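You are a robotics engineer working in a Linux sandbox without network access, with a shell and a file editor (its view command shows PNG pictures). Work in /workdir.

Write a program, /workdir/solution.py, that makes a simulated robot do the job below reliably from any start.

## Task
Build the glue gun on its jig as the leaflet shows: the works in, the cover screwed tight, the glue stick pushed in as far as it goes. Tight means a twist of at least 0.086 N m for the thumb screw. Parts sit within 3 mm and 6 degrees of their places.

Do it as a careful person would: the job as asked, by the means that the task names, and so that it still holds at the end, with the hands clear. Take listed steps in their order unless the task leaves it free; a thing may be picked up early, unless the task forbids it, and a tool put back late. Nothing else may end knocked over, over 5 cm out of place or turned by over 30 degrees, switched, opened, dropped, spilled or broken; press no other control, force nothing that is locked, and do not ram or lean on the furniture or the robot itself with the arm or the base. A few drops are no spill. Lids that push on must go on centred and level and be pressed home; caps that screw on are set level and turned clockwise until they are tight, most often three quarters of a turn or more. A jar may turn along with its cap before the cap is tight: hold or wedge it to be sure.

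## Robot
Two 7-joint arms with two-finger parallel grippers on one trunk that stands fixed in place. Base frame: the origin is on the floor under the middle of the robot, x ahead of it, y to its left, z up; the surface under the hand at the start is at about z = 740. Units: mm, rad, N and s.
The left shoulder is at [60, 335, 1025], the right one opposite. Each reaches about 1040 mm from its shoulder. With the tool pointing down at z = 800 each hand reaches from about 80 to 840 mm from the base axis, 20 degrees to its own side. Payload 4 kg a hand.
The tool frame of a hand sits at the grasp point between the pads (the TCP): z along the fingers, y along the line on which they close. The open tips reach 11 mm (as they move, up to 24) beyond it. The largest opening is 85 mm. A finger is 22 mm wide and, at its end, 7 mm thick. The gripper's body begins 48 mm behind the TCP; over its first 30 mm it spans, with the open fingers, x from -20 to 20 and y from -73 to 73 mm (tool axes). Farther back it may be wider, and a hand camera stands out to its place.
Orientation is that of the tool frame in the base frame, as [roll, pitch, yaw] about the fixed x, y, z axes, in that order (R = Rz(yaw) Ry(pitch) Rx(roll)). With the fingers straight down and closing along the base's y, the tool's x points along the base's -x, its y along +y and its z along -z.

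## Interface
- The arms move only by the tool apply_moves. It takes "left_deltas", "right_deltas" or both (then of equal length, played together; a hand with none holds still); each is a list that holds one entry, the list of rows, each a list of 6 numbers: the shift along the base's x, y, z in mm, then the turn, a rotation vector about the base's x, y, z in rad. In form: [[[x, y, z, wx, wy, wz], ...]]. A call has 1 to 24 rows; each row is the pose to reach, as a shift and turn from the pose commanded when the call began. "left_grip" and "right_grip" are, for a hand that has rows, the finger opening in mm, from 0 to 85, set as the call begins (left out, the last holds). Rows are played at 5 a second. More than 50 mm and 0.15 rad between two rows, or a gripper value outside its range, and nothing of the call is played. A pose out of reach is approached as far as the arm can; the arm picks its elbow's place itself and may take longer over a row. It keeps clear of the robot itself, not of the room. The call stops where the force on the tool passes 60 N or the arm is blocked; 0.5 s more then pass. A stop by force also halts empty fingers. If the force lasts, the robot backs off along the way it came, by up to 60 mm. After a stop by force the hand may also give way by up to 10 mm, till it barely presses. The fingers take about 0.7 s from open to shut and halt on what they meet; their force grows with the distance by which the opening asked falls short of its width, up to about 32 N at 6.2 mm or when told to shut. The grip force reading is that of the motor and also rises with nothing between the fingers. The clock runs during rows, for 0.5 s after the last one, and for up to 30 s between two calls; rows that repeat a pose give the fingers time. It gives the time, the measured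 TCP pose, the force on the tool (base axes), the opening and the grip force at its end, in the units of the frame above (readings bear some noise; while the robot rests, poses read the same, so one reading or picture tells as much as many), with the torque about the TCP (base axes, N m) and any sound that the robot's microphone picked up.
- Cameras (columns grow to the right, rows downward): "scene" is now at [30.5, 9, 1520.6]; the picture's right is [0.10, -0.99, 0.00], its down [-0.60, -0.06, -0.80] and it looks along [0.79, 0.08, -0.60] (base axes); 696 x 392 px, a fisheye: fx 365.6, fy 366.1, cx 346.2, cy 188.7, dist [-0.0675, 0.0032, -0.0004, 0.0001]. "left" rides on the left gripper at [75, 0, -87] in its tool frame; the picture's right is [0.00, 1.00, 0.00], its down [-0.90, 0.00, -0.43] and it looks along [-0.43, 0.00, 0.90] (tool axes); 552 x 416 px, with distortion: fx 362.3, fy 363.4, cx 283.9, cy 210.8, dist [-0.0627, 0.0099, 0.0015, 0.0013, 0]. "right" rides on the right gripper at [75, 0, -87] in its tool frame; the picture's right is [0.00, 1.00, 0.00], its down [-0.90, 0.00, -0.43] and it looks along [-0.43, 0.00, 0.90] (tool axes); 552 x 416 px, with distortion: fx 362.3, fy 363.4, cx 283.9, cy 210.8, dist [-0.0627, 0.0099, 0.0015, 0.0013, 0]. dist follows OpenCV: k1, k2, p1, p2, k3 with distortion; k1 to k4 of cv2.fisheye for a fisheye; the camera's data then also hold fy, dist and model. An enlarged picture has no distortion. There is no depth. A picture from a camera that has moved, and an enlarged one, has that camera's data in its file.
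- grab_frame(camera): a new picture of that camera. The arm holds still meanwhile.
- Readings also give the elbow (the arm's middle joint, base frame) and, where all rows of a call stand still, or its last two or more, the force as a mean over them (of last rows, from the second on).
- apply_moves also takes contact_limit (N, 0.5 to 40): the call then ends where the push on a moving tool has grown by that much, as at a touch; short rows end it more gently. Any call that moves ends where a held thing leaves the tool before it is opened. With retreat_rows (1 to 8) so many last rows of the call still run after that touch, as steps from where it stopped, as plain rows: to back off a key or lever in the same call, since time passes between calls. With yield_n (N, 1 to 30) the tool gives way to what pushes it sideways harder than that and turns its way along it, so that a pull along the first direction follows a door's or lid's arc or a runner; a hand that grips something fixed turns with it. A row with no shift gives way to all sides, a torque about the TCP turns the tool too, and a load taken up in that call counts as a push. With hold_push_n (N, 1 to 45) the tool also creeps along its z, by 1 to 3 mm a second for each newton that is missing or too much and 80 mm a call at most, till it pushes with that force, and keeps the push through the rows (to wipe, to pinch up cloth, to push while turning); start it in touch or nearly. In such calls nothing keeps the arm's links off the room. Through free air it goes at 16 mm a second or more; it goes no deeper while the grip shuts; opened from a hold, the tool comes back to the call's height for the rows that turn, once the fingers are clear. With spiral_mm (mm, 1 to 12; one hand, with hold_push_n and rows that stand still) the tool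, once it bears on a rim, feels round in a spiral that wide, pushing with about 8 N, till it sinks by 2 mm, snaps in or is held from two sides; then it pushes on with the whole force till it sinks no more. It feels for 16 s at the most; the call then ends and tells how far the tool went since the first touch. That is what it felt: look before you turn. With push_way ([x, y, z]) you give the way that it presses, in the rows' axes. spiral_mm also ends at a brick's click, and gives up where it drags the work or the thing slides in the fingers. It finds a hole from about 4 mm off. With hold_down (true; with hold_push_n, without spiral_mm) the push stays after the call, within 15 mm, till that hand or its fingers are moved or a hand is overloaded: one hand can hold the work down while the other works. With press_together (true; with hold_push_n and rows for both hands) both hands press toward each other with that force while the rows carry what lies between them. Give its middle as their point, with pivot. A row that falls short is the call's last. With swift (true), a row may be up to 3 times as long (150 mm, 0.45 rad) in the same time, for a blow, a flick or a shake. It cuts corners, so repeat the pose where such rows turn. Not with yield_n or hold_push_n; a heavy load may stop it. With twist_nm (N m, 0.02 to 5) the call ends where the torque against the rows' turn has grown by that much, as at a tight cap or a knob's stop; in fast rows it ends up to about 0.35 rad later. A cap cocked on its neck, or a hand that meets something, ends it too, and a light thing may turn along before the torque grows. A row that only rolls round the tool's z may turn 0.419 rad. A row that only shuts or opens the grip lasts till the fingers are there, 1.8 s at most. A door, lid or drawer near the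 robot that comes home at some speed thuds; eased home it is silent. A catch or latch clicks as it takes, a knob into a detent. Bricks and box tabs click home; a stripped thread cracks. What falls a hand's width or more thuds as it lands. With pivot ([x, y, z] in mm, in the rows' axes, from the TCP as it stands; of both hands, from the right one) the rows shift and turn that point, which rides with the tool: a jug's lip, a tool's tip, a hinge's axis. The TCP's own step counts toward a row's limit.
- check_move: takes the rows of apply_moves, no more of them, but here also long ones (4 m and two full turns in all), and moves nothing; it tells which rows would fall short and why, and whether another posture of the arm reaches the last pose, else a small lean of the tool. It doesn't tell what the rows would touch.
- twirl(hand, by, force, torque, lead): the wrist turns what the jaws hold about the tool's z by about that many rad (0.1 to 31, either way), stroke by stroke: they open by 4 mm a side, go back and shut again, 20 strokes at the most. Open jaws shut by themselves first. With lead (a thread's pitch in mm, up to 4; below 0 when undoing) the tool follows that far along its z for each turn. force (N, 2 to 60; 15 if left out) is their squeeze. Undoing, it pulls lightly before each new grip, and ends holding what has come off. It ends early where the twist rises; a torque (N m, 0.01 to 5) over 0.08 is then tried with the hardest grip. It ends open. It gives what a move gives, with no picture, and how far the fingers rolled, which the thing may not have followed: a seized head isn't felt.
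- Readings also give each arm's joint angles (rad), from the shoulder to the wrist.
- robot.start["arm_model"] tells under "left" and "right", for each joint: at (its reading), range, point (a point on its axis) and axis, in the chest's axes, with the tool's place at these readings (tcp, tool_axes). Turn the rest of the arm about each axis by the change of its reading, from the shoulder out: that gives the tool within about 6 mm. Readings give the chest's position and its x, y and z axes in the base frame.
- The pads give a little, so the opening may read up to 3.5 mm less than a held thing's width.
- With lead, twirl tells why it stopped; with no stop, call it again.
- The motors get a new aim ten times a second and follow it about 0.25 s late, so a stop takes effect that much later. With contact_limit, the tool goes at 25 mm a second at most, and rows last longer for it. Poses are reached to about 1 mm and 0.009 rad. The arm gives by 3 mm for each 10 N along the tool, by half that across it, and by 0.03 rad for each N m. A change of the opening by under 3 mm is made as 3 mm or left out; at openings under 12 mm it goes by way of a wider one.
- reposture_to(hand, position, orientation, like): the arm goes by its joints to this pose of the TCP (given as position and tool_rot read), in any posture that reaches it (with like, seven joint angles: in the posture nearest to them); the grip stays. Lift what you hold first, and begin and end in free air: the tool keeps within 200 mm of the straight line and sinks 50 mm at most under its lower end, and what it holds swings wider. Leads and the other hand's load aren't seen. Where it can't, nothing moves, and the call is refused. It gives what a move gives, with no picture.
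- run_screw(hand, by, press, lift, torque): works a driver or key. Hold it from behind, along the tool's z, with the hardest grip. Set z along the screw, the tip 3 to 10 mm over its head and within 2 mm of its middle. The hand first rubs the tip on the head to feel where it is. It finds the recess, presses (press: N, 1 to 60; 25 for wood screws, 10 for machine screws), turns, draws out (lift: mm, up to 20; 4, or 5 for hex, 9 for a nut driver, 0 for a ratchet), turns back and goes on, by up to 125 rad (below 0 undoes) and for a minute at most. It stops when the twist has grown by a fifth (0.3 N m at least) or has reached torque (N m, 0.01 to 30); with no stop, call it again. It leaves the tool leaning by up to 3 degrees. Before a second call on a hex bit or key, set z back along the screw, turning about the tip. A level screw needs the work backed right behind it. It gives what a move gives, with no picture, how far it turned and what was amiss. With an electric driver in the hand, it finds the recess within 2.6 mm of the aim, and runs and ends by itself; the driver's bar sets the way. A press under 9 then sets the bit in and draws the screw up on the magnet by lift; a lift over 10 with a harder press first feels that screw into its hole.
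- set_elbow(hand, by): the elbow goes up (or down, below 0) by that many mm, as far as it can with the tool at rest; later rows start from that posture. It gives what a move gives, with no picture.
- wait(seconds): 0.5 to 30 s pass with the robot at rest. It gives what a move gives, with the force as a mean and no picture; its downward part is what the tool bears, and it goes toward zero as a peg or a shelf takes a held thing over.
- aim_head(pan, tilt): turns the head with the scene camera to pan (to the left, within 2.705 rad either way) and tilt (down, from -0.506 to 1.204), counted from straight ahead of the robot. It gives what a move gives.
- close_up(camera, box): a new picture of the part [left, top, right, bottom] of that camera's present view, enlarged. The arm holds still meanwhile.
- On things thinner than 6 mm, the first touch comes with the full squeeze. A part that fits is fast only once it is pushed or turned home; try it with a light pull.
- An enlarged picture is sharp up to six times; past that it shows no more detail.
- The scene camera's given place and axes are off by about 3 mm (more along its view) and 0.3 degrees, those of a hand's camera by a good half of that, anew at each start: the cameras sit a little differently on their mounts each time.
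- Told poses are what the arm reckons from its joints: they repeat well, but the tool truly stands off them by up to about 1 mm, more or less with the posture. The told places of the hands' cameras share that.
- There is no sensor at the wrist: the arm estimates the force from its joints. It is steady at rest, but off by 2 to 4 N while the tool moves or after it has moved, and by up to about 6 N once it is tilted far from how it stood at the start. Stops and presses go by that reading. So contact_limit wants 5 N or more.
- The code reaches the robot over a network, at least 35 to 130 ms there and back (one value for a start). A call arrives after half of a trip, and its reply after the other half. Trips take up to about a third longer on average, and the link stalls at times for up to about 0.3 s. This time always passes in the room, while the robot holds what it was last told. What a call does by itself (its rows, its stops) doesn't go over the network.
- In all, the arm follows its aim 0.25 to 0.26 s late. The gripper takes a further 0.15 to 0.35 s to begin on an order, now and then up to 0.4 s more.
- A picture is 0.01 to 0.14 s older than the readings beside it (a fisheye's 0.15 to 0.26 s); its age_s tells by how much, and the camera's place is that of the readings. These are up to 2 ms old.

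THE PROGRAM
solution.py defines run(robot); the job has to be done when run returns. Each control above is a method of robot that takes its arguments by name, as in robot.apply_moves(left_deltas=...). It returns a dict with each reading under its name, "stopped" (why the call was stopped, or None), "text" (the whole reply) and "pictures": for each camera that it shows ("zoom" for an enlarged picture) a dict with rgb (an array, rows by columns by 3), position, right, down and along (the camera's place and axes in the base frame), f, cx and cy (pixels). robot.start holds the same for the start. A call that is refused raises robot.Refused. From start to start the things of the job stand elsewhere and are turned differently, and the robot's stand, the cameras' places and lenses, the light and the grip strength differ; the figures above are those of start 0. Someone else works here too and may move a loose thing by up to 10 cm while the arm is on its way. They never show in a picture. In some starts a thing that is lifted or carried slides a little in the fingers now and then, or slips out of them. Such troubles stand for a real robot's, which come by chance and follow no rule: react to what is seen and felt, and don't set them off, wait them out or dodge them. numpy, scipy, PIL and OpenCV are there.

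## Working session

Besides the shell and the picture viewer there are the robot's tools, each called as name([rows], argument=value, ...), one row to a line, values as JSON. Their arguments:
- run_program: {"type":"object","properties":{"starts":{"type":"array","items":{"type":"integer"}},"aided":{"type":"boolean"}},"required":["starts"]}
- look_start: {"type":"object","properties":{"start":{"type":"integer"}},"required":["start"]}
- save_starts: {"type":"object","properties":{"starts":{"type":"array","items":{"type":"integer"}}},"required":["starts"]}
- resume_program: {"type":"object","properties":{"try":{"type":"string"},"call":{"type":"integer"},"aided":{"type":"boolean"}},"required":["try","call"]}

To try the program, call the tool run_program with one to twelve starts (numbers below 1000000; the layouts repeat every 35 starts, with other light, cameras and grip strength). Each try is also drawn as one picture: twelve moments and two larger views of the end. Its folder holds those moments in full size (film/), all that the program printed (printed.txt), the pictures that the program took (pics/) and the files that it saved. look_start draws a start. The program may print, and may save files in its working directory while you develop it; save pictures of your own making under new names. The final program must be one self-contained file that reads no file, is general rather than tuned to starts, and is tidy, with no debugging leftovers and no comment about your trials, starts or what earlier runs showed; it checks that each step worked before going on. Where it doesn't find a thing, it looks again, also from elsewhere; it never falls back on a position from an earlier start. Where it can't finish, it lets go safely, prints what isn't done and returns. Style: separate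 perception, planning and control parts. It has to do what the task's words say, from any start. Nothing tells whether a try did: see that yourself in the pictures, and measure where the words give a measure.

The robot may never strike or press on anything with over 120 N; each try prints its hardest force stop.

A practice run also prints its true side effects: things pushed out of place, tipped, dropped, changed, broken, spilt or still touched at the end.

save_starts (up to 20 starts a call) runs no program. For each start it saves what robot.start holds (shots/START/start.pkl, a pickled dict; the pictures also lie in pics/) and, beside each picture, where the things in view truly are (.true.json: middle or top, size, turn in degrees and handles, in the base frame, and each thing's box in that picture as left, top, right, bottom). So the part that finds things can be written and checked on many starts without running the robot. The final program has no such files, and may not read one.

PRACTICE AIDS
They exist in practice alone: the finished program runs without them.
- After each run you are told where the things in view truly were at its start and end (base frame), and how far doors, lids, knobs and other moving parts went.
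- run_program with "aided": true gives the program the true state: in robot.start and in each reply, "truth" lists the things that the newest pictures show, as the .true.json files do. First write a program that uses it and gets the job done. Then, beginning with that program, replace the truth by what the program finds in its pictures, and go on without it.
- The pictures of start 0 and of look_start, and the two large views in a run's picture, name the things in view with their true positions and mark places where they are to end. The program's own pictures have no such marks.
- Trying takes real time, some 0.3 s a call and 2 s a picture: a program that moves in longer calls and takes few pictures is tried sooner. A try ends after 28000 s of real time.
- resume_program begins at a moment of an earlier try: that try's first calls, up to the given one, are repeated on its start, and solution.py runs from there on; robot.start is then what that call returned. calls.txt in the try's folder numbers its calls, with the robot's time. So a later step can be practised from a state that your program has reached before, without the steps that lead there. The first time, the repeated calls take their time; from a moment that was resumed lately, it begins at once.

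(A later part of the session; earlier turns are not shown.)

run_program(starts=[46,119,156,148,141,107,76,82,52,53,55,57])

```text
start 46: the program ran to its end; ended at 1962 s after 860 calls; force stops 0; side effects: none; picture: runs/052_start46/film.png
truly, at the start (base frame, mm): heater middle [734.0, 235.0, 758.0], turned -116.0 degrees; red stick sleeve middle [730.0, 317.0, 758.0], turned -5.0 degrees; white feed carriage middle [652.0, 283.0, 758.0], turned 9.0 degrees; black stick guide middle [637.0, 191.0, 758.0], turned -135.0 degrees; glue gun trigger middle [469.0, 121.0, 748.0], turned -31.0 degrees; power switch middle [490.0, 294.0, 746.0], turned 91.0 degrees; pilot light module middle [591.0, 358.0, 745.0], turned -26.0 degrees; battery cell middle [573.0, 261.0, 757.0], turned -90.0 degrees; charging module middle [585.0, 310.0, 757.0], turned -152.0 degrees; glue gun cover middle [611.0, -229.0, 755.0], turned -87.0 degrees; long glue stick middle [743.0, -218.0, 763.0], turned -87.0 degrees; thumb screw middle [533.0, -155.0, 761.0], turned -87.0 degrees; thumb screw middle [649.0, -113.0, 748.0], turned -16.0 degrees; thumb screw middle [539.0, -245.0, 761.0], turned -87.0 degrees; left gun parts board middle [628.0, 260.0, 748.0], turned -90.0 degrees; right gun parts board middle [633.0, -224.0, 752.0], turned -87.0 degrees
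truly, at the end (base frame, mm): heater middle [691.0, 99.0, 767.0], turned -90.0 degrees; red stick sleeve middle [691.0, 49.0, 767.0], turned -91.0 degrees; white feed carriage middle [690.0, 18.0, 767.0], turned 92.0 degrees; black stick guide middle [691.0, -32.0, 767.0], turned 90.0 degrees; glue gun trigger middle [638.0, 19.0, 765.0], turned -88.0 degrees; power switch middle [667.0, -25.0, 771.0], turned -90.0 degrees; pilot light module middle [670.0, -2.0, 770.0], turned -180.0 degrees; battery cell middle [617.0, -29.0, 766.0], turned 100.0 degrees; charging module middle [569.0, -37.0, 766.0], turned 100.0 degrees; glue gun cover middle [624.0, 22.0, 774.0], turned -90.0 degrees; thumb screw middle [669.0, 48.0, 779.0], turned 135.0 degrees; thumb screw middle [704.0, -6.0, 779.0], turned -99.0 degrees; denim shorts middle [597.0, 614.0, 773.0], its own corners (two of the hem, then the upper outer ends) [[587.0, 568.0, 741.0], [717.0, 577.0, 741.0], [715.0, 682.0, 746.0], [567.0, 707.0, 742.0]], the middle of its top edge [673.0, 634.0, 741.0], 18% lying open; right gun parts board middle [632.0, -224.0, 752.0], turned -87.0 degrees; left gun parts board middle [628.0, 260.0, 748.0], turned -90.0 degrees; yellow backdrop cloth middle [632.0, -608.0, 767.0], its own corners [[569.0, -503.0, 741.0], [634.0, -564.0, 741.0], [693.0, -661.0, 769.0], [671.0, -554.0, 757.0]], 18% lying open
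t 1961 calls 860 real 3752 cpu 471 MB 436

start 119: the program ran to its end; ended at 2039 s after 946 calls; force stops 0; side effects: none; picture: runs/052_start119/film.png
truly, at the start (base frame, mm): heater middle [771.0, 230.0, 758.0], turned 114.0 degrees; red stick sleeve middle [697.0, 329.0, 758.0], turned 39.0 degrees; white feed carriage middle [653.0, 196.0, 758.0], turned 70.0 degrees; black stick guide middle [700.0, 205.0, 758.0], turned -90.0 degrees; glue gun trigger middle [520.0, 96.0, 748.0], turned 28.0 degrees; power switch middle [763.0, 318.0, 762.0], turned 154.0 degrees; pilot light module middle [715.0, 295.0, 761.0], turned 48.0 degrees; battery cell middle [540.0, 246.0, 749.0], turned -163.0 degrees; charging module middle [632.0, 338.0, 757.0], turned 116.0 degrees; glue gun cover middle [666.0, -228.0, 755.0], turned -90.0 degrees; long glue stick middle [799.0, -225.0, 763.0], turned -90.0 degrees; thumb screw middle [593.0, -150.0, 761.0], turned -90.0 degrees; thumb screw middle [648.0, -125.0, 750.0], turned 16.0 degrees; thumb screw middle [522.0, -227.0, 748.0], turned -2.0 degrees; left gun parts board middle [678.0, 260.0, 748.0], turned -90.0 degrees; right gun parts board middle [688.0, -225.0, 752.0], turned -90.0 degrees
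truly, at the end (base frame, mm): heater middle [740.0, 101.0, 767.0], turned -89.0 degrees; red stick sleeve middle [740.0, 51.0, 767.0], turned 91.0 degrees; white feed carriage middle [740.0, 20.0, 767.0], turned 92.0 degrees; black stick guide middle [740.0, -30.0, 767.0], turned -90.0 degrees; glue gun trigger middle [687.0, 22.0, 765.0], turned -89.0 degrees; power switch middle [716.0, -23.0, 771.0], turned 91.0 degrees; pilot light module middle [720.0, 0.0, 770.0], turned 1.0 degrees; battery cell middle [667.0, -27.0, 766.0], turned 101.0 degrees; charging module middle [620.0, -36.0, 766.0], turned -79.0 degrees; glue gun cover middle [673.0, 24.0, 774.0], turned -89.0 degrees; thumb screw middle [754.0, -4.0, 779.0], turned -89.0 degrees; thumb screw middle [718.0, 50.0, 779.0], turned -175.0 degrees; denim shorts middle [647.0, 614.0, 773.0], its own corners (two of the hem, then the upper outer ends) [[637.0, 569.0, 741.0], [767.0, 577.0, 741.0], [765.0, 682.0, 746.0], [617.0, 707.0, 742.0]], the middle of its top edge [723.0, 634.0, 741.0], 18% lying open
t 2039 calls 946 real 3880 cpu 417 MB 362

start 156: the program ran to its end; ended at 1917 s after 826 calls; force stops 0; side effects: none; picture: runs/052_start156/film.png
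truly, at the start (base frame, mm): heater middle [753.0, 132.0, 758.0], turned -90.0 degrees; red stick sleeve middle [817.0, 136.0, 749.0], turned 103.0 degrees; white feed carriage middle [717.0, 174.0, 758.0], turned 131.0 degrees; black stick guide middle [715.0, 117.0, 758.0], turned -57.0 degrees; glue gun trigger middle [592.0, 89.0, 756.0], turned 28.0 degrees; power switch middle [721.0, 223.0, 762.0], turned 80.0 degrees; battery cell middle [514.0, 114.0, 749.0], turned -38.0 degrees; charging module middle [584.0, 222.0, 757.0], turned 138.0 degrees; glue gun cover middle [676.0, -329.0, 755.0], turned -91.0 degrees; long glue stick middle [809.0, -327.0, 763.0], turned -91.0 degrees; thumb screw middle [602.0, -210.0, 748.0], turned 106.0 degrees; thumb screw middle [604.0, -295.0, 761.0], turned -91.0 degrees; thumb screw middle [603.0, -340.0, 761.0], turned -91.0 degrees; denim shorts middle [647.0, 514.0, 773.0], its own corners (two of the hem, then the upper outer ends) [[637.0, 469.0, 741.0], [767.0, 477.0, 741.0], [765.0, 582.0, 746.0], [617.0, 607.0, 742.0]], the middle of its top edge [723.0, 534.0, 741.0], 18% lying open; right gun parts board middle [698.0, -326.0, 752.0], turned -91.0 degrees; glue gun housing middle [673.0, -77.0, 765.0], turned -90.0 degrees
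truly, at the end (base frame, mm): glue gun trigger middle [688.0, -79.0, 765.0], turned -88.0 degrees; power switch middle [716.0, -124.0, 771.0], turned 91.0 degrees; pilot light module middle [719.0, -100.0, 770.0], turned -179.0 degrees; glue gun cover middle [673.0, -77.0, 774.0], turned -90.0 degrees; thumb screw middle [754.0, -104.0, 779.0], turned 82.0 degrees; thumb screw middle [718.0, -50.0, 779.0], turned -80.0 degrees; denim shorts middle [647.0, 514.0, 773.0], its own corners (two of the hem, then the upper outer ends) [[637.0, 469.0, 741.0], [767.0, 477.0, 741.0], [765.0, 582.0, 746.0], [617.0, 607.0, 742.0]], the middle of its top edge [723.0, 534.0, 741.0], 18% lying open; right gun parts board middle [698.0, -326.0, 752.0], turned -91.0 degrees
truly, parts that move: brown carton back bottom flap turns from 90 (shut) to 0 (open) degrees: 0 at the start, 0 to 0 on the way, 0 at the end; brown carton front bottom flap turns from 90 (shut) to 0 (open) degrees: 0 at the start, 0 to 0 on the way, 0 at the end
t 1916 calls 826 real 3826 cpu 382 MB 342

start 148: the program ran to its end; ended at 1994 s after 860 calls; force stops 0; side effects: none; picture: runs/052_start148/film.png
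truly, at the start (base frame, mm): heater middle [785.0, 241.0, 758.0], turned -132.0 degrees; white feed carriage middle [729.0, 223.0, 758.0], turned 32.0 degrees; black stick guide middle [727.0, 164.0, 749.0], turned -18.0 degrees; glue gun trigger middle [563.0, 228.0, 754.0], turned -51.0 degrees; power switch middle [587.0, 307.0, 762.0], turned -180.0 degrees; battery cell middle [536.0, 111.0, 749.0], turned 10.0 degrees; charging module middle [741.0, 354.0, 749.0], turned 0.0 degrees; glue gun cover middle [643.0, -229.0, 755.0], turned -102.0 degrees; long glue stick middle [773.0, -253.0, 763.0], turned -102.0 degrees; thumb screw middle [653.0, -105.0, 748.0], turned 78.0 degrees; thumb screw middle [711.0, -122.0, 748.0], turned 94.0 degrees; thumb screw middle [557.0, -336.0, 748.0], turned -62.0 degrees; right gun parts board middle [665.0, -230.0, 752.0], turned -102.0 degrees
truly, at the end (base frame, mm): glue gun trigger middle [688.0, 21.0, 765.0], turned -87.0 degrees; power switch middle [717.0, -24.0, 771.0], turned 91.0 degrees; pilot light module middle [720.0, 0.0, 770.0], turned 1.0 degrees; charging module middle [620.0, -36.0, 766.0], turned -79.0 degrees; glue gun cover middle [674.0, 23.0, 774.0], turned -89.0 degrees; thumb screw middle [718.0, 50.0, 779.0], turned -7.0 degrees; thumb screw middle [754.0, -4.0, 779.0], turned -58.0 degrees; denim shorts middle [647.0, 614.0, 773.0], its own corners (two of the hem, then the upper outer ends) [[637.0, 569.0, 741.0], [767.0, 577.0, 741.0], [765.0, 682.0, 746.0], [617.0, 707.0, 742.0]], the middle of its top edge [723.0, 634.0, 741.0], 18% lying open; right gun parts board middle [665.0, -230.0, 752.0], turned -102.0 degrees
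t 1993 calls 860 real 3813 cpu 455 MB 422

start 141: the program ran to its end; ended at 1697 s after 779 calls; force stops 0; side effects: none; picture: runs/052_start141/film.png
truly, at the start (base frame, mm): heater middle [703.0, 132.0, 758.0], turned -90.0 degrees; red stick sleeve middle [619.0, 225.0, 758.0], turned -90.0 degrees; white feed carriage middle [650.0, 155.0, 758.0], turned -90.0 degrees; black stick guide middle [590.0, 59.0, 749.0], turned -15.0 degrees; glue gun trigger middle [476.0, 159.0, 748.0], turned -162.0 degrees; power switch middle [577.0, 207.0, 762.0], turned 122.0 degrees; pilot light module middle [723.0, 200.0, 761.0], turned -95.0 degrees; battery cell middle [526.0, 63.0, 749.0], turned -90.0 degrees; charging module middle [548.0, 210.0, 757.0], turned -90.0 degrees; glue gun cover middle [616.0, -329.0, 755.0], turned -90.0 degrees; long glue stick middle [749.0, -325.0, 763.0], turned -90.0 degrees; thumb screw middle [644.0, -197.0, 748.0], turned 22.0 degrees; thumb screw middle [543.0, -295.0, 761.0], turned -90.0 degrees; thumb screw middle [472.0, -325.0, 748.0], turned 25.0 degrees; right gun parts board middle [638.0, -325.0, 752.0], turned -90.0 degrees; glue gun housing middle [623.0, -78.0, 765.0], turned -90.0 degrees
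truly, at the end (base frame, mm): heater middle [689.0, 1.0, 767.0], turned -89.0 degrees; red stick sleeve middle [690.0, -49.0, 767.0], turned 91.0 degrees; white feed carriage middle [690.0, -80.0, 767.0], turned -89.0 degrees; black stick guide middle [690.0, -130.0, 767.0], turned 90.0 degrees; glue gun trigger middle [637.0, -78.0, 765.0], turned -89.0 degrees; power switch middle [667.0, -123.0, 771.0], turned -89.0 degrees; pilot light module middle [670.0, -100.0, 770.0], turned -179.0 degrees; battery cell middle [617.0, -128.0, 766.0], turned -79.0 degrees; charging module middle [570.0, -137.0, 766.0], turned 101.0 degrees; glue gun cover middle [624.0, -76.0, 774.0], turned -89.0 degrees; long glue stick middle [690.0, -109.0, 767.0], turned -90.0 degrees; thumb screw middle [704.0, -104.0, 779.0], turned -82.0 degrees; thumb screw middle [668.0, -51.0, 779.0], turned 98.0 degrees; denim shorts middle [597.0, 514.0, 773.0], its own corners (two of the hem, then the upper outer ends) [[587.0, 468.0, 741.0], [717.0, 477.0, 741.0], [715.0, 582.0, 746.0], [567.0, 607.0, 742.0]], the middle of its top edge [673.0, 534.0, 741.0], 18% lying open; right gun parts board middle [637.0, -325.0, 752.0], turned -90.0 degrees; left gun parts board middle [628.0, 160.0, 748.0], turned -90.0 degrees
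t 1697 calls 779 real 3179 cpu 336 MB 364

start 107: the program ran to its end; ended at 1530 s after 697 calls; force stops 0; side effects: none; picture: runs/052_start107/film.png
truly, at the start (base frame, mm): heater middle [689.0, 196.0, 758.0], turned -85.0 degrees; red stick sleeve middle [747.0, 296.0, 750.0], turned 99.0 degrees; white feed carriage middle [634.0, 216.0, 758.0], turned -85.0 degrees; black stick guide middle [654.0, 144.0, 758.0], turned 168.0 degrees; glue gun trigger middle [469.0, 25.0, 748.0], turned 106.0 degrees; battery cell middle [519.0, 187.0, 757.0], turned -96.0 degrees; charging module middle [648.0, 273.0, 757.0], turned -85.0 degrees; glue gun cover middle [616.0, -278.0, 755.0], turned -90.0 degrees; long glue stick middle [749.0, -275.0, 763.0], turned -90.0 degrees; thumb screw middle [543.0, -200.0, 761.0], turned -90.0 degrees; thumb screw middle [709.0, -174.0, 750.0], turned 22.0 degrees; thumb screw middle [501.0, -294.0, 751.0], turned 72.0 degrees; glue gun housing middle [623.0, -27.0, 765.0], turned -90.0 degrees; glue gun jig middle [628.0, -20.0, 750.0], turned -90.0 degrees; right gun parts board middle [638.0, -275.0, 752.0], turned -90.0 degrees; denim shorts middle [597.0, 564.0, 773.0], its own corners (two of the hem, then the upper outer ends) [[587.0, 518.0, 741.0], [717.0, 527.0, 741.0], [715.0, 632.0, 746.0], [567.0, 657.0, 742.0]], the middle of its top edge [673.0, 584.0, 741.0], 18% lying open
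truly, at the end (base frame, mm): heater middle [690.0, 51.0, 767.0], turned -89.0 degrees; white feed carriage middle [690.0, -30.0, 767.0], turned 91.0 degrees; black stick guide middle [690.0, -80.0, 767.0], turned 90.0 degrees; glue gun trigger middle [637.0, -27.0, 765.0], turned -91.0 degrees; power switch middle [667.0, -74.0, 771.0], turned 91.0 degrees; pilot light module middle [670.0, -50.0, 770.0], turned -179.0 degrees; battery cell middle [617.0, -77.0, 766.0], turned 101.0 degrees; glue gun cover middle [624.0, -26.0, 774.0], turned -90.0 degrees; thumb screw middle [704.0, -54.0, 779.0], turned -114.0 degrees; thumb screw middle [668.0, 0.0, 779.0], turned 107.0 degrees; denim shorts middle [597.0, 564.0, 773.0], its own corners (two of the hem, then the upper outer ends) [[587.0, 518.0, 741.0], [717.0, 527.0, 741.0], [715.0, 632.0, 746.0], [567.0, 657.0, 742.0]], the middle of its top edge [673.0, 584.0, 741.0], 18% lying open; left gun parts board middle [612.0, 219.0, 748.0], turned -85.0 degrees; right gun parts board middle [638.0, -275.0, 752.0], turned -90.0 degrees; yellow backdrop cloth middle [632.0, -657.0, 767.0], its own corners [[569.0, -553.0, 741.0], [634.0, -613.0, 741.0], [693.0, -711.0, 769.0], [672.0, -604.0, 757.0]], 18% lying open
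t 1530 calls 697 real 3015 cpu 335 MB 369

start 76: the program ran to its end; ended at 1900 s after 848 calls; force stops 0; side effects: none; picture: runs/052_start76/film.png
truly, at the start (base frame, mm): heater middle [753.0, 282.0, 758.0], turned -90.0 degrees; red stick sleeve middle [641.0, 361.0, 758.0], turned -4.0 degrees; white feed carriage middle [702.0, 325.0, 758.0], turned 71.0 degrees; black stick guide middle [711.0, 253.0, 758.0], turned -26.0 degrees; glue gun trigger middle [511.0, 240.0, 748.0], turned 92.0 degrees; power switch middle [747.0, 389.0, 762.0], turned 112.0 degrees; pilot light module middle [774.0, 371.0, 761.0], turned -89.0 degrees; battery cell middle [623.0, 311.0, 757.0], turned -90.0 degrees; charging module middle [671.0, 369.0, 757.0], turned -98.0 degrees; glue gun cover middle [666.0, -179.0, 755.0], turned -90.0 degrees; long glue stick middle [799.0, -175.0, 763.0], turned -90.0 degrees; thumb screw middle [741.0, -66.0, 748.0], turned -43.0 degrees; thumb screw middle [593.0, -145.0, 761.0], turned -90.0 degrees; thumb screw middle [504.0, -222.0, 748.0], turned -67.0 degrees; left gun parts board middle [678.0, 310.0, 748.0], turned -90.0 degrees; right gun parts board middle [688.0, -175.0, 752.0], turned -90.0 degrees
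truly, at the end (base frame, mm): heater middle [740.0, 151.0, 767.0], turned -89.0 degrees; red stick sleeve middle [740.0, 101.0, 767.0], turned -90.0 degrees; white feed carriage middle [741.0, 70.0, 767.0], turned -89.0 degrees; black stick guide middle [741.0, 20.0, 767.0], turned -90.0 degrees; glue gun trigger middle [688.0, 71.0, 765.0], turned -88.0 degrees; power switch middle [717.0, 26.0, 771.0], turned 90.0 degrees; pilot light module middle [720.0, 50.0, 770.0], turned -179.0 degrees; battery cell middle [667.0, 23.0, 766.0], turned 101.0 degrees; charging module middle [619.0, 14.0, 766.0], turned 102.0 degrees; glue gun cover middle [674.0, 74.0, 774.0], turned -89.0 degrees; thumb screw middle [718.0, 99.0, 779.0], turned -120.0 degrees; left gun parts board middle [678.0, 310.0, 748.0], turned -90.0 degrees; denim shorts middle [647.0, 664.0, 773.0], its own corners (two of the hem, then the upper outer ends) [[637.0, 618.0, 741.0], [767.0, 627.0, 741.0], [765.0, 732.0, 746.0], [617.0, 757.0, 742.0]], the middle of its top edge [723.0, 684.0, 741.0], 18% lying open
t 1899 calls 848 real 3591 cpu 452 MB 382

start 82: the program ran to its end; ended at 1939 s after 809 calls; force stops 0; side effects: none; picture: runs/052_start82/film.png
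truly, at the start (base frame, mm): heater middle [748.0, 262.0, 758.0], turned -110.0 degrees; red stick sleeve middle [646.0, 299.0, 758.0], turned 129.0 degrees; white feed carriage middle [742.0, 183.0, 758.0], turned 166.0 degrees; black stick guide middle [684.0, 160.0, 751.0], turned 12.0 degrees; glue gun trigger middle [601.0, 186.0, 756.0], turned -64.0 degrees; power switch middle [699.0, 370.0, 746.0], turned 173.0 degrees; pilot light module middle [816.0, 262.0, 745.0], turned 85.0 degrees; battery cell middle [522.0, 217.0, 749.0], turned 171.0 degrees; charging module middle [637.0, 353.0, 745.0], turned 27.0 degrees; glue gun cover middle [676.0, -232.0, 755.0], turned -91.0 degrees; long glue stick middle [809.0, -230.0, 763.0], turned -91.0 degrees; thumb screw middle [748.0, -93.0, 748.0], turned -88.0 degrees; thumb screw middle [623.0, -108.0, 748.0], turned 27.0 degrees; thumb screw middle [517.0, -266.0, 748.0], turned 4.0 degrees; left gun parts board middle [678.0, 260.0, 748.0], turned -90.0 degrees; right gun parts board middle [698.0, -228.0, 752.0], turned -91.0 degrees
truly, at the end (base frame, mm): heater middle [740.0, 101.0, 767.0], turned -89.0 degrees; red stick sleeve middle [740.0, 52.0, 767.0], turned -89.0 degrees; white feed carriage middle [740.0, 20.0, 767.0], turned 91.0 degrees; black stick guide middle [740.0, -30.0, 767.0], turned 90.0 degrees; glue gun trigger middle [687.0, 22.0, 765.0], turned -90.0 degrees; power switch middle [717.0, -24.0, 771.0], turned 90.0 degrees; pilot light module middle [720.0, 0.0, 770.0], turned 91.0 degrees; battery cell middle [667.0, -27.0, 766.0], turned 101.0 degrees; charging module middle [619.0, -36.0, 766.0], turned 103.0 degrees; glue gun cover middle [673.0, 24.0, 774.0], turned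 -89.0 degrees; thumb screw middle [754.0, -4.0, 779.0], turned 49.0 degrees; thumb screw middle [718.0, 50.0, 779.0], turned 60.0 degrees; denim shorts middle [647.0, 614.0, 773.0], its own corners (two of the hem, then the upper outer ends) [[637.0, 569.0, 741.0], [767.0, 577.0, 741.0], [765.0, 682.0, 746.0], [617.0, 707.0, 742.0]], the middle of its top edge [723.0, 634.0, 741.0], 18% lying open
t 1939 calls 809 real 3672 cpu 398 MB 351

start 52: the program ran to its end; ended at 1836 s after 806 calls; force stops 0; side effects: none; picture: runs/052_start52/film.png
truly, at the start (base frame, mm): heater middle [739.0, 137.0, 758.0], turned 160.0 degrees; red stick sleeve middle [497.0, 251.0, 749.0], turned -90.0 degrees; white feed carriage middle [642.0, 173.0, 758.0], turned -173.0 degrees; black stick guide middle [664.0, 117.0, 750.0], turned -169.0 degrees; glue gun trigger middle [568.0, 148.0, 756.0], turned 137.0 degrees; power switch middle [756.0, 298.0, 746.0], turned 127.0 degrees; pilot light module middle [606.0, 315.0, 745.0], turned 24.0 degrees; battery cell middle [573.0, 211.0, 757.0], turned -90.0 degrees; charging module middle [671.0, 243.0, 757.0], turned 155.0 degrees; glue gun cover middle [616.0, -278.0, 755.0], turned -90.0 degrees; long glue stick middle [750.0, -275.0, 763.0], turned -90.0 degrees; thumb screw middle [543.0, -200.0, 761.0], turned -90.0 degrees; thumb screw middle [558.0, -160.0, 748.0], turned -165.0 degrees; thumb screw middle [458.0, -385.0, 748.0], turned -153.0 degrees; right gun parts board middle [638.0, -275.0, 752.0], turned -90.0 degrees; left gun parts board middle [628.0, 210.0, 748.0], turned -90.0 degrees
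truly, at the end (base frame, mm): heater middle [690.0, 51.0, 767.0], turned -89.0 degrees; red stick sleeve middle [690.0, 1.0, 767.0], turned 91.0 degrees; white feed carriage middle [690.0, -30.0, 767.0], turned 91.0 degrees; black stick guide middle [690.0, -80.0, 767.0], turned 90.0 degrees; glue gun trigger middle [637.0, -27.0, 765.0], turned -92.0 degrees; power switch middle [667.0, -74.0, 771.0], turned 90.0 degrees; pilot light module middle [670.0, -50.0, 770.0], turned 1.0 degrees; battery cell middle [617.0, -77.0, 766.0], turned 101.0 degrees; charging module middle [569.0, -86.0, 766.0], turned -79.0 degrees; glue gun cover middle [623.0, -26.0, 774.0], turned -89.0 degrees; long glue stick middle [690.0, -59.0, 767.0], turned 90.0 degrees; thumb screw middle [549.0, -90.0, 779.0], turned 55.0 degrees; thumb screw middle [704.0, -54.0, 779.0], turned 56.0 degrees; thumb screw middle [668.0, 0.0, 779.0], turned 84.0 degrees; denim shorts middle [597.0, 564.0, 773.0], its own corners (two of the hem, then the upper outer ends) [[587.0, 518.0, 741.0], [717.0, 527.0, 741.0], [715.0, 632.0, 746.0], [567.0, 657.0, 742.0]], the middle of its top edge [673.0, 584.0, 741.0], 18% lying open; right gun parts board middle [638.0, -275.0, 752.0], turned -90.0 degrees
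t 1835 calls 806 real 3388 cpu 414 MB 430

start 53: the program ran to its end; ended at 1541 s after 696 calls; force stops 0; side effects: none; picture: runs/052_start53/film.png
truly, at the start (base frame, mm): heater middle [707.0, 182.0, 758.0], turned -86.0 degrees; red stick sleeve middle [668.0, 262.0, 758.0], turned 85.0 degrees; white feed carriage middle [631.0, 221.0, 758.0], turned -30.0 degrees; black stick guide middle [656.0, 152.0, 758.0], turned -86.0 degrees; glue gun trigger middle [552.0, 159.0, 756.0], turned 128.0 degrees; power switch middle [769.0, 199.0, 746.0], turned 92.0 degrees; pilot light module middle [610.0, 282.0, 761.0], turned 89.0 degrees; battery cell middle [466.0, 154.0, 749.0], turned -59.0 degrees; charging module middle [523.0, 268.0, 757.0], turned 89.0 degrees; glue gun cover middle [616.0, -278.0, 755.0], turned -90.0 degrees; long glue stick middle [749.0, -275.0, 763.0], turned -90.0 degrees; thumb screw middle [543.0, -200.0, 761.0], turned -90.0 degrees; thumb screw middle [598.0, -149.0, 748.0], turned 29.0 degrees; thumb screw middle [472.0, -318.0, 748.0], turned 109.0 degrees; left gun parts board middle [630.0, 205.0, 748.0], turned -86.0 degrees; glue gun housing middle [623.0, -27.0, 765.0], turned -90.0 degrees
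truly, at the end (base frame, mm): heater middle [690.0, 51.0, 767.0], turned -89.0 degrees; red stick sleeve middle [690.0, 1.0, 767.0], turned 90.0 degrees; white feed carriage middle [690.0, -30.0, 767.0], turned 91.0 degrees; black stick guide middle [691.0, -80.0, 767.0], turned -90.0 degrees; glue gun trigger middle [637.0, -28.0, 765.0], turned -90.0 degrees; power switch middle [667.0, -73.0, 771.0], turned 91.0 degrees; pilot light module middle [670.0, -50.0, 770.0], turned 91.0 degrees; battery cell middle [617.0, -77.0, 766.0], turned -79.0 degrees; charging module middle [569.0, -87.0, 766.0], turned -79.0 degrees; glue gun cover middle [624.0, -26.0, 774.0], turned -89.0 degrees; thumb screw middle [704.0, -54.0, 779.0], turned 101.0 degrees; thumb screw middle [668.0, 0.0, 779.0], turned 117.0 degrees; denim shorts middle [597.0, 564.0, 773.0], its own corners (two of the hem, then the upper outer ends) [[587.0, 518.0, 741.0], [717.0, 527.0, 741.0], [715.0, 632.0, 746.0], [567.0, 657.0, 742.0]], the middle of its top edge [673.0, 584.0, 741.0], 18% lying open; right gun parts board middle [638.0, -275.0, 752.0], turned -90.0 degrees; left gun parts board middle [630.0, 205.0, 748.0], turned -86.0 degrees; yellow backdrop cloth middle [632.0, -657.0, 767.0], its own corners [[569.0, -553.0, 741.0], [634.0, -613.0, 741.0], [693.0, -711.0, 769.0], [672.0, -604.0, 757.0]], 18% lying open
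t 1540 calls 696 real 3042 cpu 292 MB 372

start 55: the program ran to its end; ended at 1448 s after 671 calls; force stops 0; side effects: none; picture: runs/052_start55/film.png
truly, at the start (base frame, mm): heater middle [742.0, 131.0, 758.0], turned 157.0 degrees; red stick sleeve middle [667.0, 285.0, 758.0], turned 34.0 degrees; white feed carriage middle [660.0, 194.0, 758.0], turned 38.0 degrees; black stick guide middle [653.0, 137.0, 758.0], turned -28.0 degrees; glue gun trigger middle [532.0, 149.0, 756.0], turned -145.0 degrees; power switch middle [614.0, 272.0, 762.0], turned -88.0 degrees; pilot light module middle [708.0, 248.0, 761.0], turned -134.0 degrees; battery cell middle [573.0, 211.0, 757.0], turned -90.0 degrees; charging module middle [547.0, 310.0, 750.0], turned 85.0 degrees; glue gun cover middle [597.0, -275.0, 755.0], turned -90.0 degrees; long glue stick middle [729.0, -272.0, 763.0], turned -90.0 degrees; thumb screw middle [524.0, -197.0, 761.0], turned -90.0 degrees; thumb screw middle [524.0, -242.0, 761.0], turned -90.0 degrees; thumb screw middle [494.0, -264.0, 750.0], turned 101.0 degrees; left gun parts board middle [628.0, 210.0, 748.0], turned -90.0 degrees; glue gun jig middle [628.0, -20.0, 750.0], turned -90.0 degrees
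truly, at the end (base frame, mm): heater middle [690.0, 50.0, 767.0], turned -89.0 degrees; red stick sleeve middle [690.0, 0.0, 767.0], turned 90.0 degrees; white feed carriage middle [691.0, -31.0, 767.0], turned -89.0 degrees; black stick guide middle [690.0, -81.0, 767.0], turned -90.0 degrees; glue gun trigger middle [637.0, -28.0, 765.0], turned -91.0 degrees; power switch middle [667.0, -74.0, 771.0], turned 91.0 degrees; pilot light module middle [670.0, -50.0, 770.0], turned -179.0 degrees; battery cell middle [617.0, -77.0, 766.0], turned 101.0 degrees; charging module middle [569.0, -87.0, 766.0], turned -79.0 degrees; glue gun cover middle [623.0, -27.0, 774.0], turned -89.0 degrees; long glue stick middle [690.0, -59.0, 767.0], turned 89.0 degrees; thumb screw middle [704.0, -54.0, 779.0], turned -114.0 degrees; thumb screw middle [668.0, -1.0, 779.0], turned -127.0 degrees; denim shorts middle [597.0, 564.0, 773.0], its own corners (two of the hem, then the upper outer ends) [[587.0, 518.0, 741.0], [717.0, 527.0, 741.0], [715.0, 632.0, 746.0], [567.0, 657.0, 742.0]], the middle of its top edge [673.0, 584.0, 741.0], 18% lying open; right gun parts board middle [619.0, -272.0, 752.0], turned -90.0 degrees; left gun parts board middle [628.0, 210.0, 748.0], turned -90.0 degrees
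t 1448 calls 671 real 2818 cpu 295 MB 366

start 57: the program ran to its end; ended at 1706 s after 763 calls; force stops 0; side effects: none; picture: runs/052_start57/film.png
truly, at the start (base frame, mm): heater middle [754.0, 196.0, 758.0], turned -60.0 degrees; red stick sleeve middle [719.0, 272.0, 758.0], turned -117.0 degrees; white feed carriage middle [700.0, 205.0, 758.0], turned -90.0 degrees; black stick guide middle [791.0, 112.0, 749.0], turned 24.0 degrees; glue gun trigger middle [626.0, 160.0, 756.0], turned -90.0 degrees; power switch middle [545.0, 230.0, 749.0], turned 24.0 degrees; pilot light module middle [777.0, 274.0, 761.0], turned -137.0 degrees; battery cell middle [544.0, 190.0, 753.0], turned 58.0 degrees; charging module middle [598.0, 304.0, 745.0], turned 8.0 degrees; glue gun cover middle [669.0, -286.0, 755.0], turned -88.0 degrees; long glue stick middle [802.0, -278.0, 763.0], turned -88.0 degrees; thumb screw middle [593.0, -210.0, 761.0], turned -88.0 degrees; thumb screw middle [594.0, -255.0, 761.0], turned -88.0 degrees; thumb screw middle [529.0, -349.0, 748.0], turned 123.0 degrees; right gun parts board middle [690.0, -282.0, 752.0], turned -88.0 degrees; glue gun housing middle [673.0, -27.0, 765.0], turned -90.0 degrees
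truly, at the end (base frame, mm): heater middle [740.0, 51.0, 767.0], turned -89.0 degrees; red stick sleeve middle [740.0, 2.0, 767.0], turned -90.0 degrees; white feed carriage middle [740.0, -30.0, 767.0], turned -88.0 degrees; black stick guide middle [740.0, -80.0, 767.0], turned -90.0 degrees; glue gun trigger middle [687.0, -28.0, 765.0], turned -89.0 degrees; power switch middle [717.0, -73.0, 771.0], turned 91.0 degrees; pilot light module middle [720.0, -49.0, 770.0], turned -179.0 degrees; battery cell middle [667.0, -77.0, 766.0], turned 101.0 degrees; charging module middle [619.0, -86.0, 766.0], turned -79.0 degrees; glue gun cover middle [674.0, -27.0, 774.0], turned -89.0 degrees; long glue stick middle [740.0, -59.0, 767.0], turned 89.0 degrees; thumb screw middle [599.0, -90.0, 779.0], turned 114.0 degrees; thumb screw middle [754.0, -54.0, 779.0], turned -58.0 degrees; thumb screw middle [718.0, 0.0, 779.0], turned 127.0 degrees; denim shorts middle [647.0, 564.0, 773.0], its own corners (two of the hem, then the upper outer ends) [[637.0, 519.0, 741.0], [767.0, 527.0, 741.0], [765.0, 632.0, 746.0], [617.0, 657.0, 742.0]], the middle of its top edge [723.0, 584.0, 741.0], 18% lying open; right gun parts board middle [690.0, -282.0, 752.0], turned -88.0 degrees
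t 1705 calls 763 real 3316 cpu 304 MB 345
```

```bash
cd /workdir; for d in runs/052_start*; do echo "## $d"; grep -E "NOTFOUND|FAILED|LAY|SHORT|NONE|!|TROUBLE|SCOOP|MISSING" $d/log.txt | cut -c1-130; grep -E "error stick" $d/log.txt | tail -1; done; ls runs/052_start46/film | tail -3
```

```text
## runs/052_start107
1514 c692   error stick ([ 0.9 -0.1 -0.5] [ 0.   0.1 -1.9]) 
## runs/052_start119
 239 c115   measure guide NOTFOUND (0.48 0.31 True) at [700.7 203.5 758. ] moved [0. 0. 0.] up (-0.00 0.00 1.00) (n13 n14)
1000 c455  LAY DOWN 15.60
1386 c637  LAY DOWN 15.60
1996 c931   error stick ([ 0.7 -0.  -0.3] [ 0.   0.1 -1. ]) 
## runs/052_start141
1657 c765   error stick ([ 0.6 -1.  -0.8] [ 0.   0.  -0.7]) 
## runs/052_start148
 781 c337  PICK FAILED ((0.63 28.28) (1.03 0.14)) width 12.80 0.00
 828 c347  PICK FAILED ((0.55 12.90) (1.28 3.12)) width 12.80 0.00
1599 c668  LAY DOWN 0.00
1610 c674   measure screw 3 NOTFOUND (0.38 0.38 True) at [600.  -39.4 793. ] moved [0. 0. 0.] up (0.01 0.00 1.00) (n108 n109)
1950 c845   error stick ([-0.6 -0.  -0.5] [ 0.   0.1 -1.2]) 
## runs/052_start156
 506 c228  PICK FAILED ((0.73 74.54) (0.52 0.58)) width 19.50 14.10
1878 c812   error stick ([-0.1 -0.1  0. ] [ 0.  0. -2.]) 
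## runs/052_start46
 345 c161    ! apply_moves stopped in row 5 (left hand): the held thing left the tool; the commanded pose is now the measured one 
 345 c161   TRAVEL SHORT left [-176.1    2.7   23.8   -0.2    0.1 -111.1] goal [665.4  -1.7 818.4] [697.9  37.5  79.1  25.2] roll 
 345 c161  LAY DOWN 0.00
 354 c167   measure pilot light NOTFOUND (0.25 0.02 True) at [488.   -2.1 753.4] moved [0. 0. 0.] up (0.00 -0.00 1.00) (n25 n26)
 933 c399  PICK FAILED ((0.72 35.48) (1.12 0.09)) width 12.90 0.00
 974 c410  PICK FAILED ((0.63 21.80) (0.98 1.38)) width 12.90 0.00
1025 c425  PICK FAILED ((0.72 22.71) (1.14 0.14)) width 12.90 0.00
1031 c429  SCOOP (right 24.00 3.40)
1044 c434  LAY DOWN 23.20
1925 c846   error stick ([ 0.6 -0.  -0. ] [ 0.   0.  -1.6]) 
## runs/052_start52
 214 c98    ! apply_moves stopped in row 4 (left hand): the held thing left the tool; the commanded pose is now the measured one (
 214 c98   TRAVEL SHORT left [ 28.   89.7  22.6   0.3   0.1 -89.6] goal [690.4  31.8 823.6] [705.7 123.3  81.6  25. ] roll 9.68
 214 c98  LAY DOWN 0.00
 465 c217    ! apply_moves stopped in row 12 (left hand): the held thing left the tool; the commanded pose is now the measured one
 465 c217   TRAVEL SHORT left [-0.5 -0.3  1.   0.1 -0.1  0.1] goal [447.6  -2.4 800.2] [517.6 -68.1  50.9  32.5] roll -84.40
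 465 c217  LAY DOWN 0.00
 476 c223   measure pilot light NOTFOUND (0.19 0.00 True) at [449.5  -0.3 745.5] moved [0. 0. 0.] up (-1.00 0.00 0.00) (n30 n31)
1815 c801   error stick ([ 1.  -0.  -0.4] [ 0.   0.1 -1.6]) 
## runs/052_start53
1503 c682   error stick ([ 1.  -0.1 -0.4] [ 0.   0.1 -1.8]) 
## runs/052_start55
1410 c657   error stick ([ 0.3 -0.  -1.7] [ 0.   0.  -1.3]) 
## runs/052_start57
1663 c748   error stick ([-0.1 -0.  -0.2] [ 0.   0.  -1.8]) 
## runs/052_start76
  57 c53 find_parts ((sleeve [640. 360. 758.] (119)) (heater [753. 282. 758.] (142 36 26)) (guide [711. 253. 758.] (110 31 29)) (c
1862 c833   error stick ([ 0.9 -0.5 -1.8] [ 0.   0.  -0.7]) 
## runs/052_start82
1510 c636  plan screw NONE 12.1s
1510 c636  plan screw NONE 23.0s
1510 c636  SCOOP (right 24.00 16.70)
1554 c644  LAY DOWN 23.20
1902 c795   error stick ([ 0.9 -0.1 -0.2] [ 0.   0.1 -1.8]) 
09_1412s.png
10_1743s.png
11_1962s.png
```

```bash
cd /workdir && cat > dev/ends.py <<'E'
import sys,glob,cv2,numpy as np
ds=sorted(glob.glob('/workdir/runs/%s_start*'%sys.argv[1]),key=lambda d:int(d.split('start')[-1]))
tiles=[]
for d in ds:
    im=cv2.imread(sorted(glob.glob(d+'/film/*.png'))[-1]); h,w=im.shape[:2]
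    t=cv2.resize(im[int(h*.30):int(h*.72),int(w*.28):int(w*.74)],(520,270),interpolation=cv2.INTER_CUBIC)
    cv2.putText(t,d.split('start')[-1],(5,20),0,.7,(0,0,255),2); tiles.append(t)
while len(tiles)%3: tiles.append(tiles[0]*0)
cv2.imwrite('/workdir/tmp/ends.png',np.vstack([np.hstack(tiles[i:i+3]) for i in range(0,len(tiles),3)]))
E
python dev/ends.py 052; awk '{c=substr($2,2)+0} c>=385 && c<=480' runs/052_start119/log.txt | cut -c1-150 | head -90
```

```text
 870 c387   measure cover ok (0.68 1.06 False) at [ 666.6 -230.1  755.9] moved [-0.  -0.1  0.4] up (0.00 0.00 1.00) (n81 n82)
 870 c387  plan cover (right 42.50 final 2.65 10 10) 0.2s
 890 c393  pick ((0.85 472.61) (2.23 0.17)) width 42.40 
 892 c395   held ((0.86 327.44) (0.86 328.11)) [ 0.5  0.1  0.4 -0.1  0.   0.2] n83
 892 c395   anchor housing (0.85 127.52) [-0.5  1.8  0.1] rise -0.29 
 898 c397   lower 0.28 xy [ 0.6 -0.1  0.   0.1  0.2] F [-0.7 -3.   1.8]
 906 c400   lower 0.38 xy [ 0.5 -0.   0.1  0.1 -0. ] F [-2.2 -2.5  4.3]
 914 c406   anchor jig (0.64 514.81) [-0.3 -1.  -0.4] rise 0.16 
 914 c406   measure cover ok (0.79 0.58 False) at [673.3  23.5 775.2] moved [-0.5  0.   0.4] up (0.00 -0.00 1.00) (n84 n85)
 914 c406   error cover ([-0.1 -0.1  0.9] [-0. -0.  0.]) [0.9 0.9 0.9]
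 914 c406 == the screw 1
 927 c410   measure screw 1 ok (0.66 0.92 False) at [ 522.2 -226.9  748.5] moved [-0.9  1.8  0.5] up (0.00 1.00 -0.00) (n86 n87)
 927 c410  plan screw (left 16.00 final 13.05 49 40) 2.1s
 948 c417  pick ((0.72 38.27) (1.68 0.47)) width 16.00 
 954 c420   held ((0.84 37.93) (0.85 39.34)) [-0.2 -0.2 -0.1 -0.1  0.2  0.3] n88
 954 c420   anchor cover (0.55 162.91) [ 0.7  3.8 -0.1] rise -1.25 
 960 c423    feel again 2 True [ 1.5 -1.3  3.1]
 960 c423   lower 7.72 xy [ 0.6 -0.2  0.  -0.2 -0.1] F [ 1.5 -1.3  3.1]
 961 c424   peck 2 toward camera -1.0 aside 0.0 ray 75.70
 964 c426   lower 7.72 xy [ 0.1 -1.6 -0.4 -0.3 -0.2] F [ 0.9 -0.8  1.3]
 965 c427   peck 3 toward camera 2.0 aside -0.0 ray 75.70
 969 c430    feel again 2 True [ 1.6 -1.5  0.5]
 969 c430   lower 7.72 xy [ 0.8  1.7 -0.2  0.1  0.1] F [ 1.6 -1.5  0.5]
 970 c431   peck 4 toward camera 0.0 aside 2.0 ray 75.70
 974 c434    feel again 2 True [ 1.6 -2.2  0.8]
 974 c434   lower 7.52 xy [-1.6 -1.1 -0.2 -0.2 -0.1] F [ 1.6 -2.2  0.8]
 975 c435   peck 5 toward camera -0.0 aside -2.0 ray 75.70
 979 c438    feel again 2 True [ 0.9 -1.2  1.3]
 979 c438   lower 7.52 xy [ 2.2  0.3  0.1  0.2 -0.1] F [ 0.9 -1.2  1.3]
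 980 c439   peck 6 toward camera -3.0 aside -1.0 ray 75.70
 985 c442    feel again 2 False [-0.6 -1.5  8.8]
 985 c442   lower 5.72 xy [ 1.8 -5.8 -0.4 -0.2  0.2] F [-0.6 -1.5  8.8]
 986 c443   peck 7 toward camera 3.0 aside -1.0 ray 75.70
 988 c445   lower 4.12 xy [ 1.1  0.1 -0.5 -0.  -0. ] F [ 0.2 -1.   6.5]
 990 c446   peck 8 toward camera 3.0 aside -0.0 ray 75.70
 993 c449    feel again 2 False [-1.6 -0.6  6.6]
 993 c449   lower 3.22 xy [-0.1  2.4 -0.2 -0.   0.1] F [-1.6 -0.6  6.6]
 995 c450   peck 9 toward camera 4.0 aside -0.0 ray 75.70
 997 c452   lower 3.12 xy [ 0.7  3.1 -0.2 -0.   0.1] F [-1.2 -0.7  6.3]
1000 c455   held ((0.53 17.32) (0.76 36.18)) [-0.3 -0.5 -2.   0.1 35.   0.2] n89
1000 c455   anchor cover (0.78 323.81) [ 0.6 -5.5 -0.6] rise -1.40 
1000 c455  LAY DOWN 15.60
1010 c459    feel again 3 False [-0.7  0.  10.1]
1010 c459   lower -3.94 xy [-0.3 -0.7 -0.2 -0.   0. ] F [-0.7  0.  10.1]
1021 c465   measure screw 1 ok (0.67 0.94 False) at [448.6  -3.7 747.3] moved [-1.1 -3.   1. ] up (0.00 1.00 0.00) (n90 n91)
1021 c465  plan screw (left 16.00 final 12.94 49 40) 1.6s
1037 c471  pick ((0.76 41.21) (1.25 0.64)) width 15.20 
1046 c474   held ((0.87 37.35) (0.86 36.28)) [ 0.4 -0.2  0.1 -0.1  0.5  0.1] n92
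1046 c474   anchor cover (0.72 193.49) [ 0.3 -0.2  0.6] rise -0.82 
1051 c477    feel again 2 False [-2.   0.   6.8]
1051 c477   lower 3.27 xy [-0.1 -0.2 -0.1 -0.6  0.2] F [-2.   0.   6.8]
1053 c478   peck 2 toward camera 1.0 aside -0.3 ray 75.67
1055 c480   lower 2.77 xy [-1.  -0.5 -0.1 -0.5  0.2] F [-1.7  1.   6. ]
```

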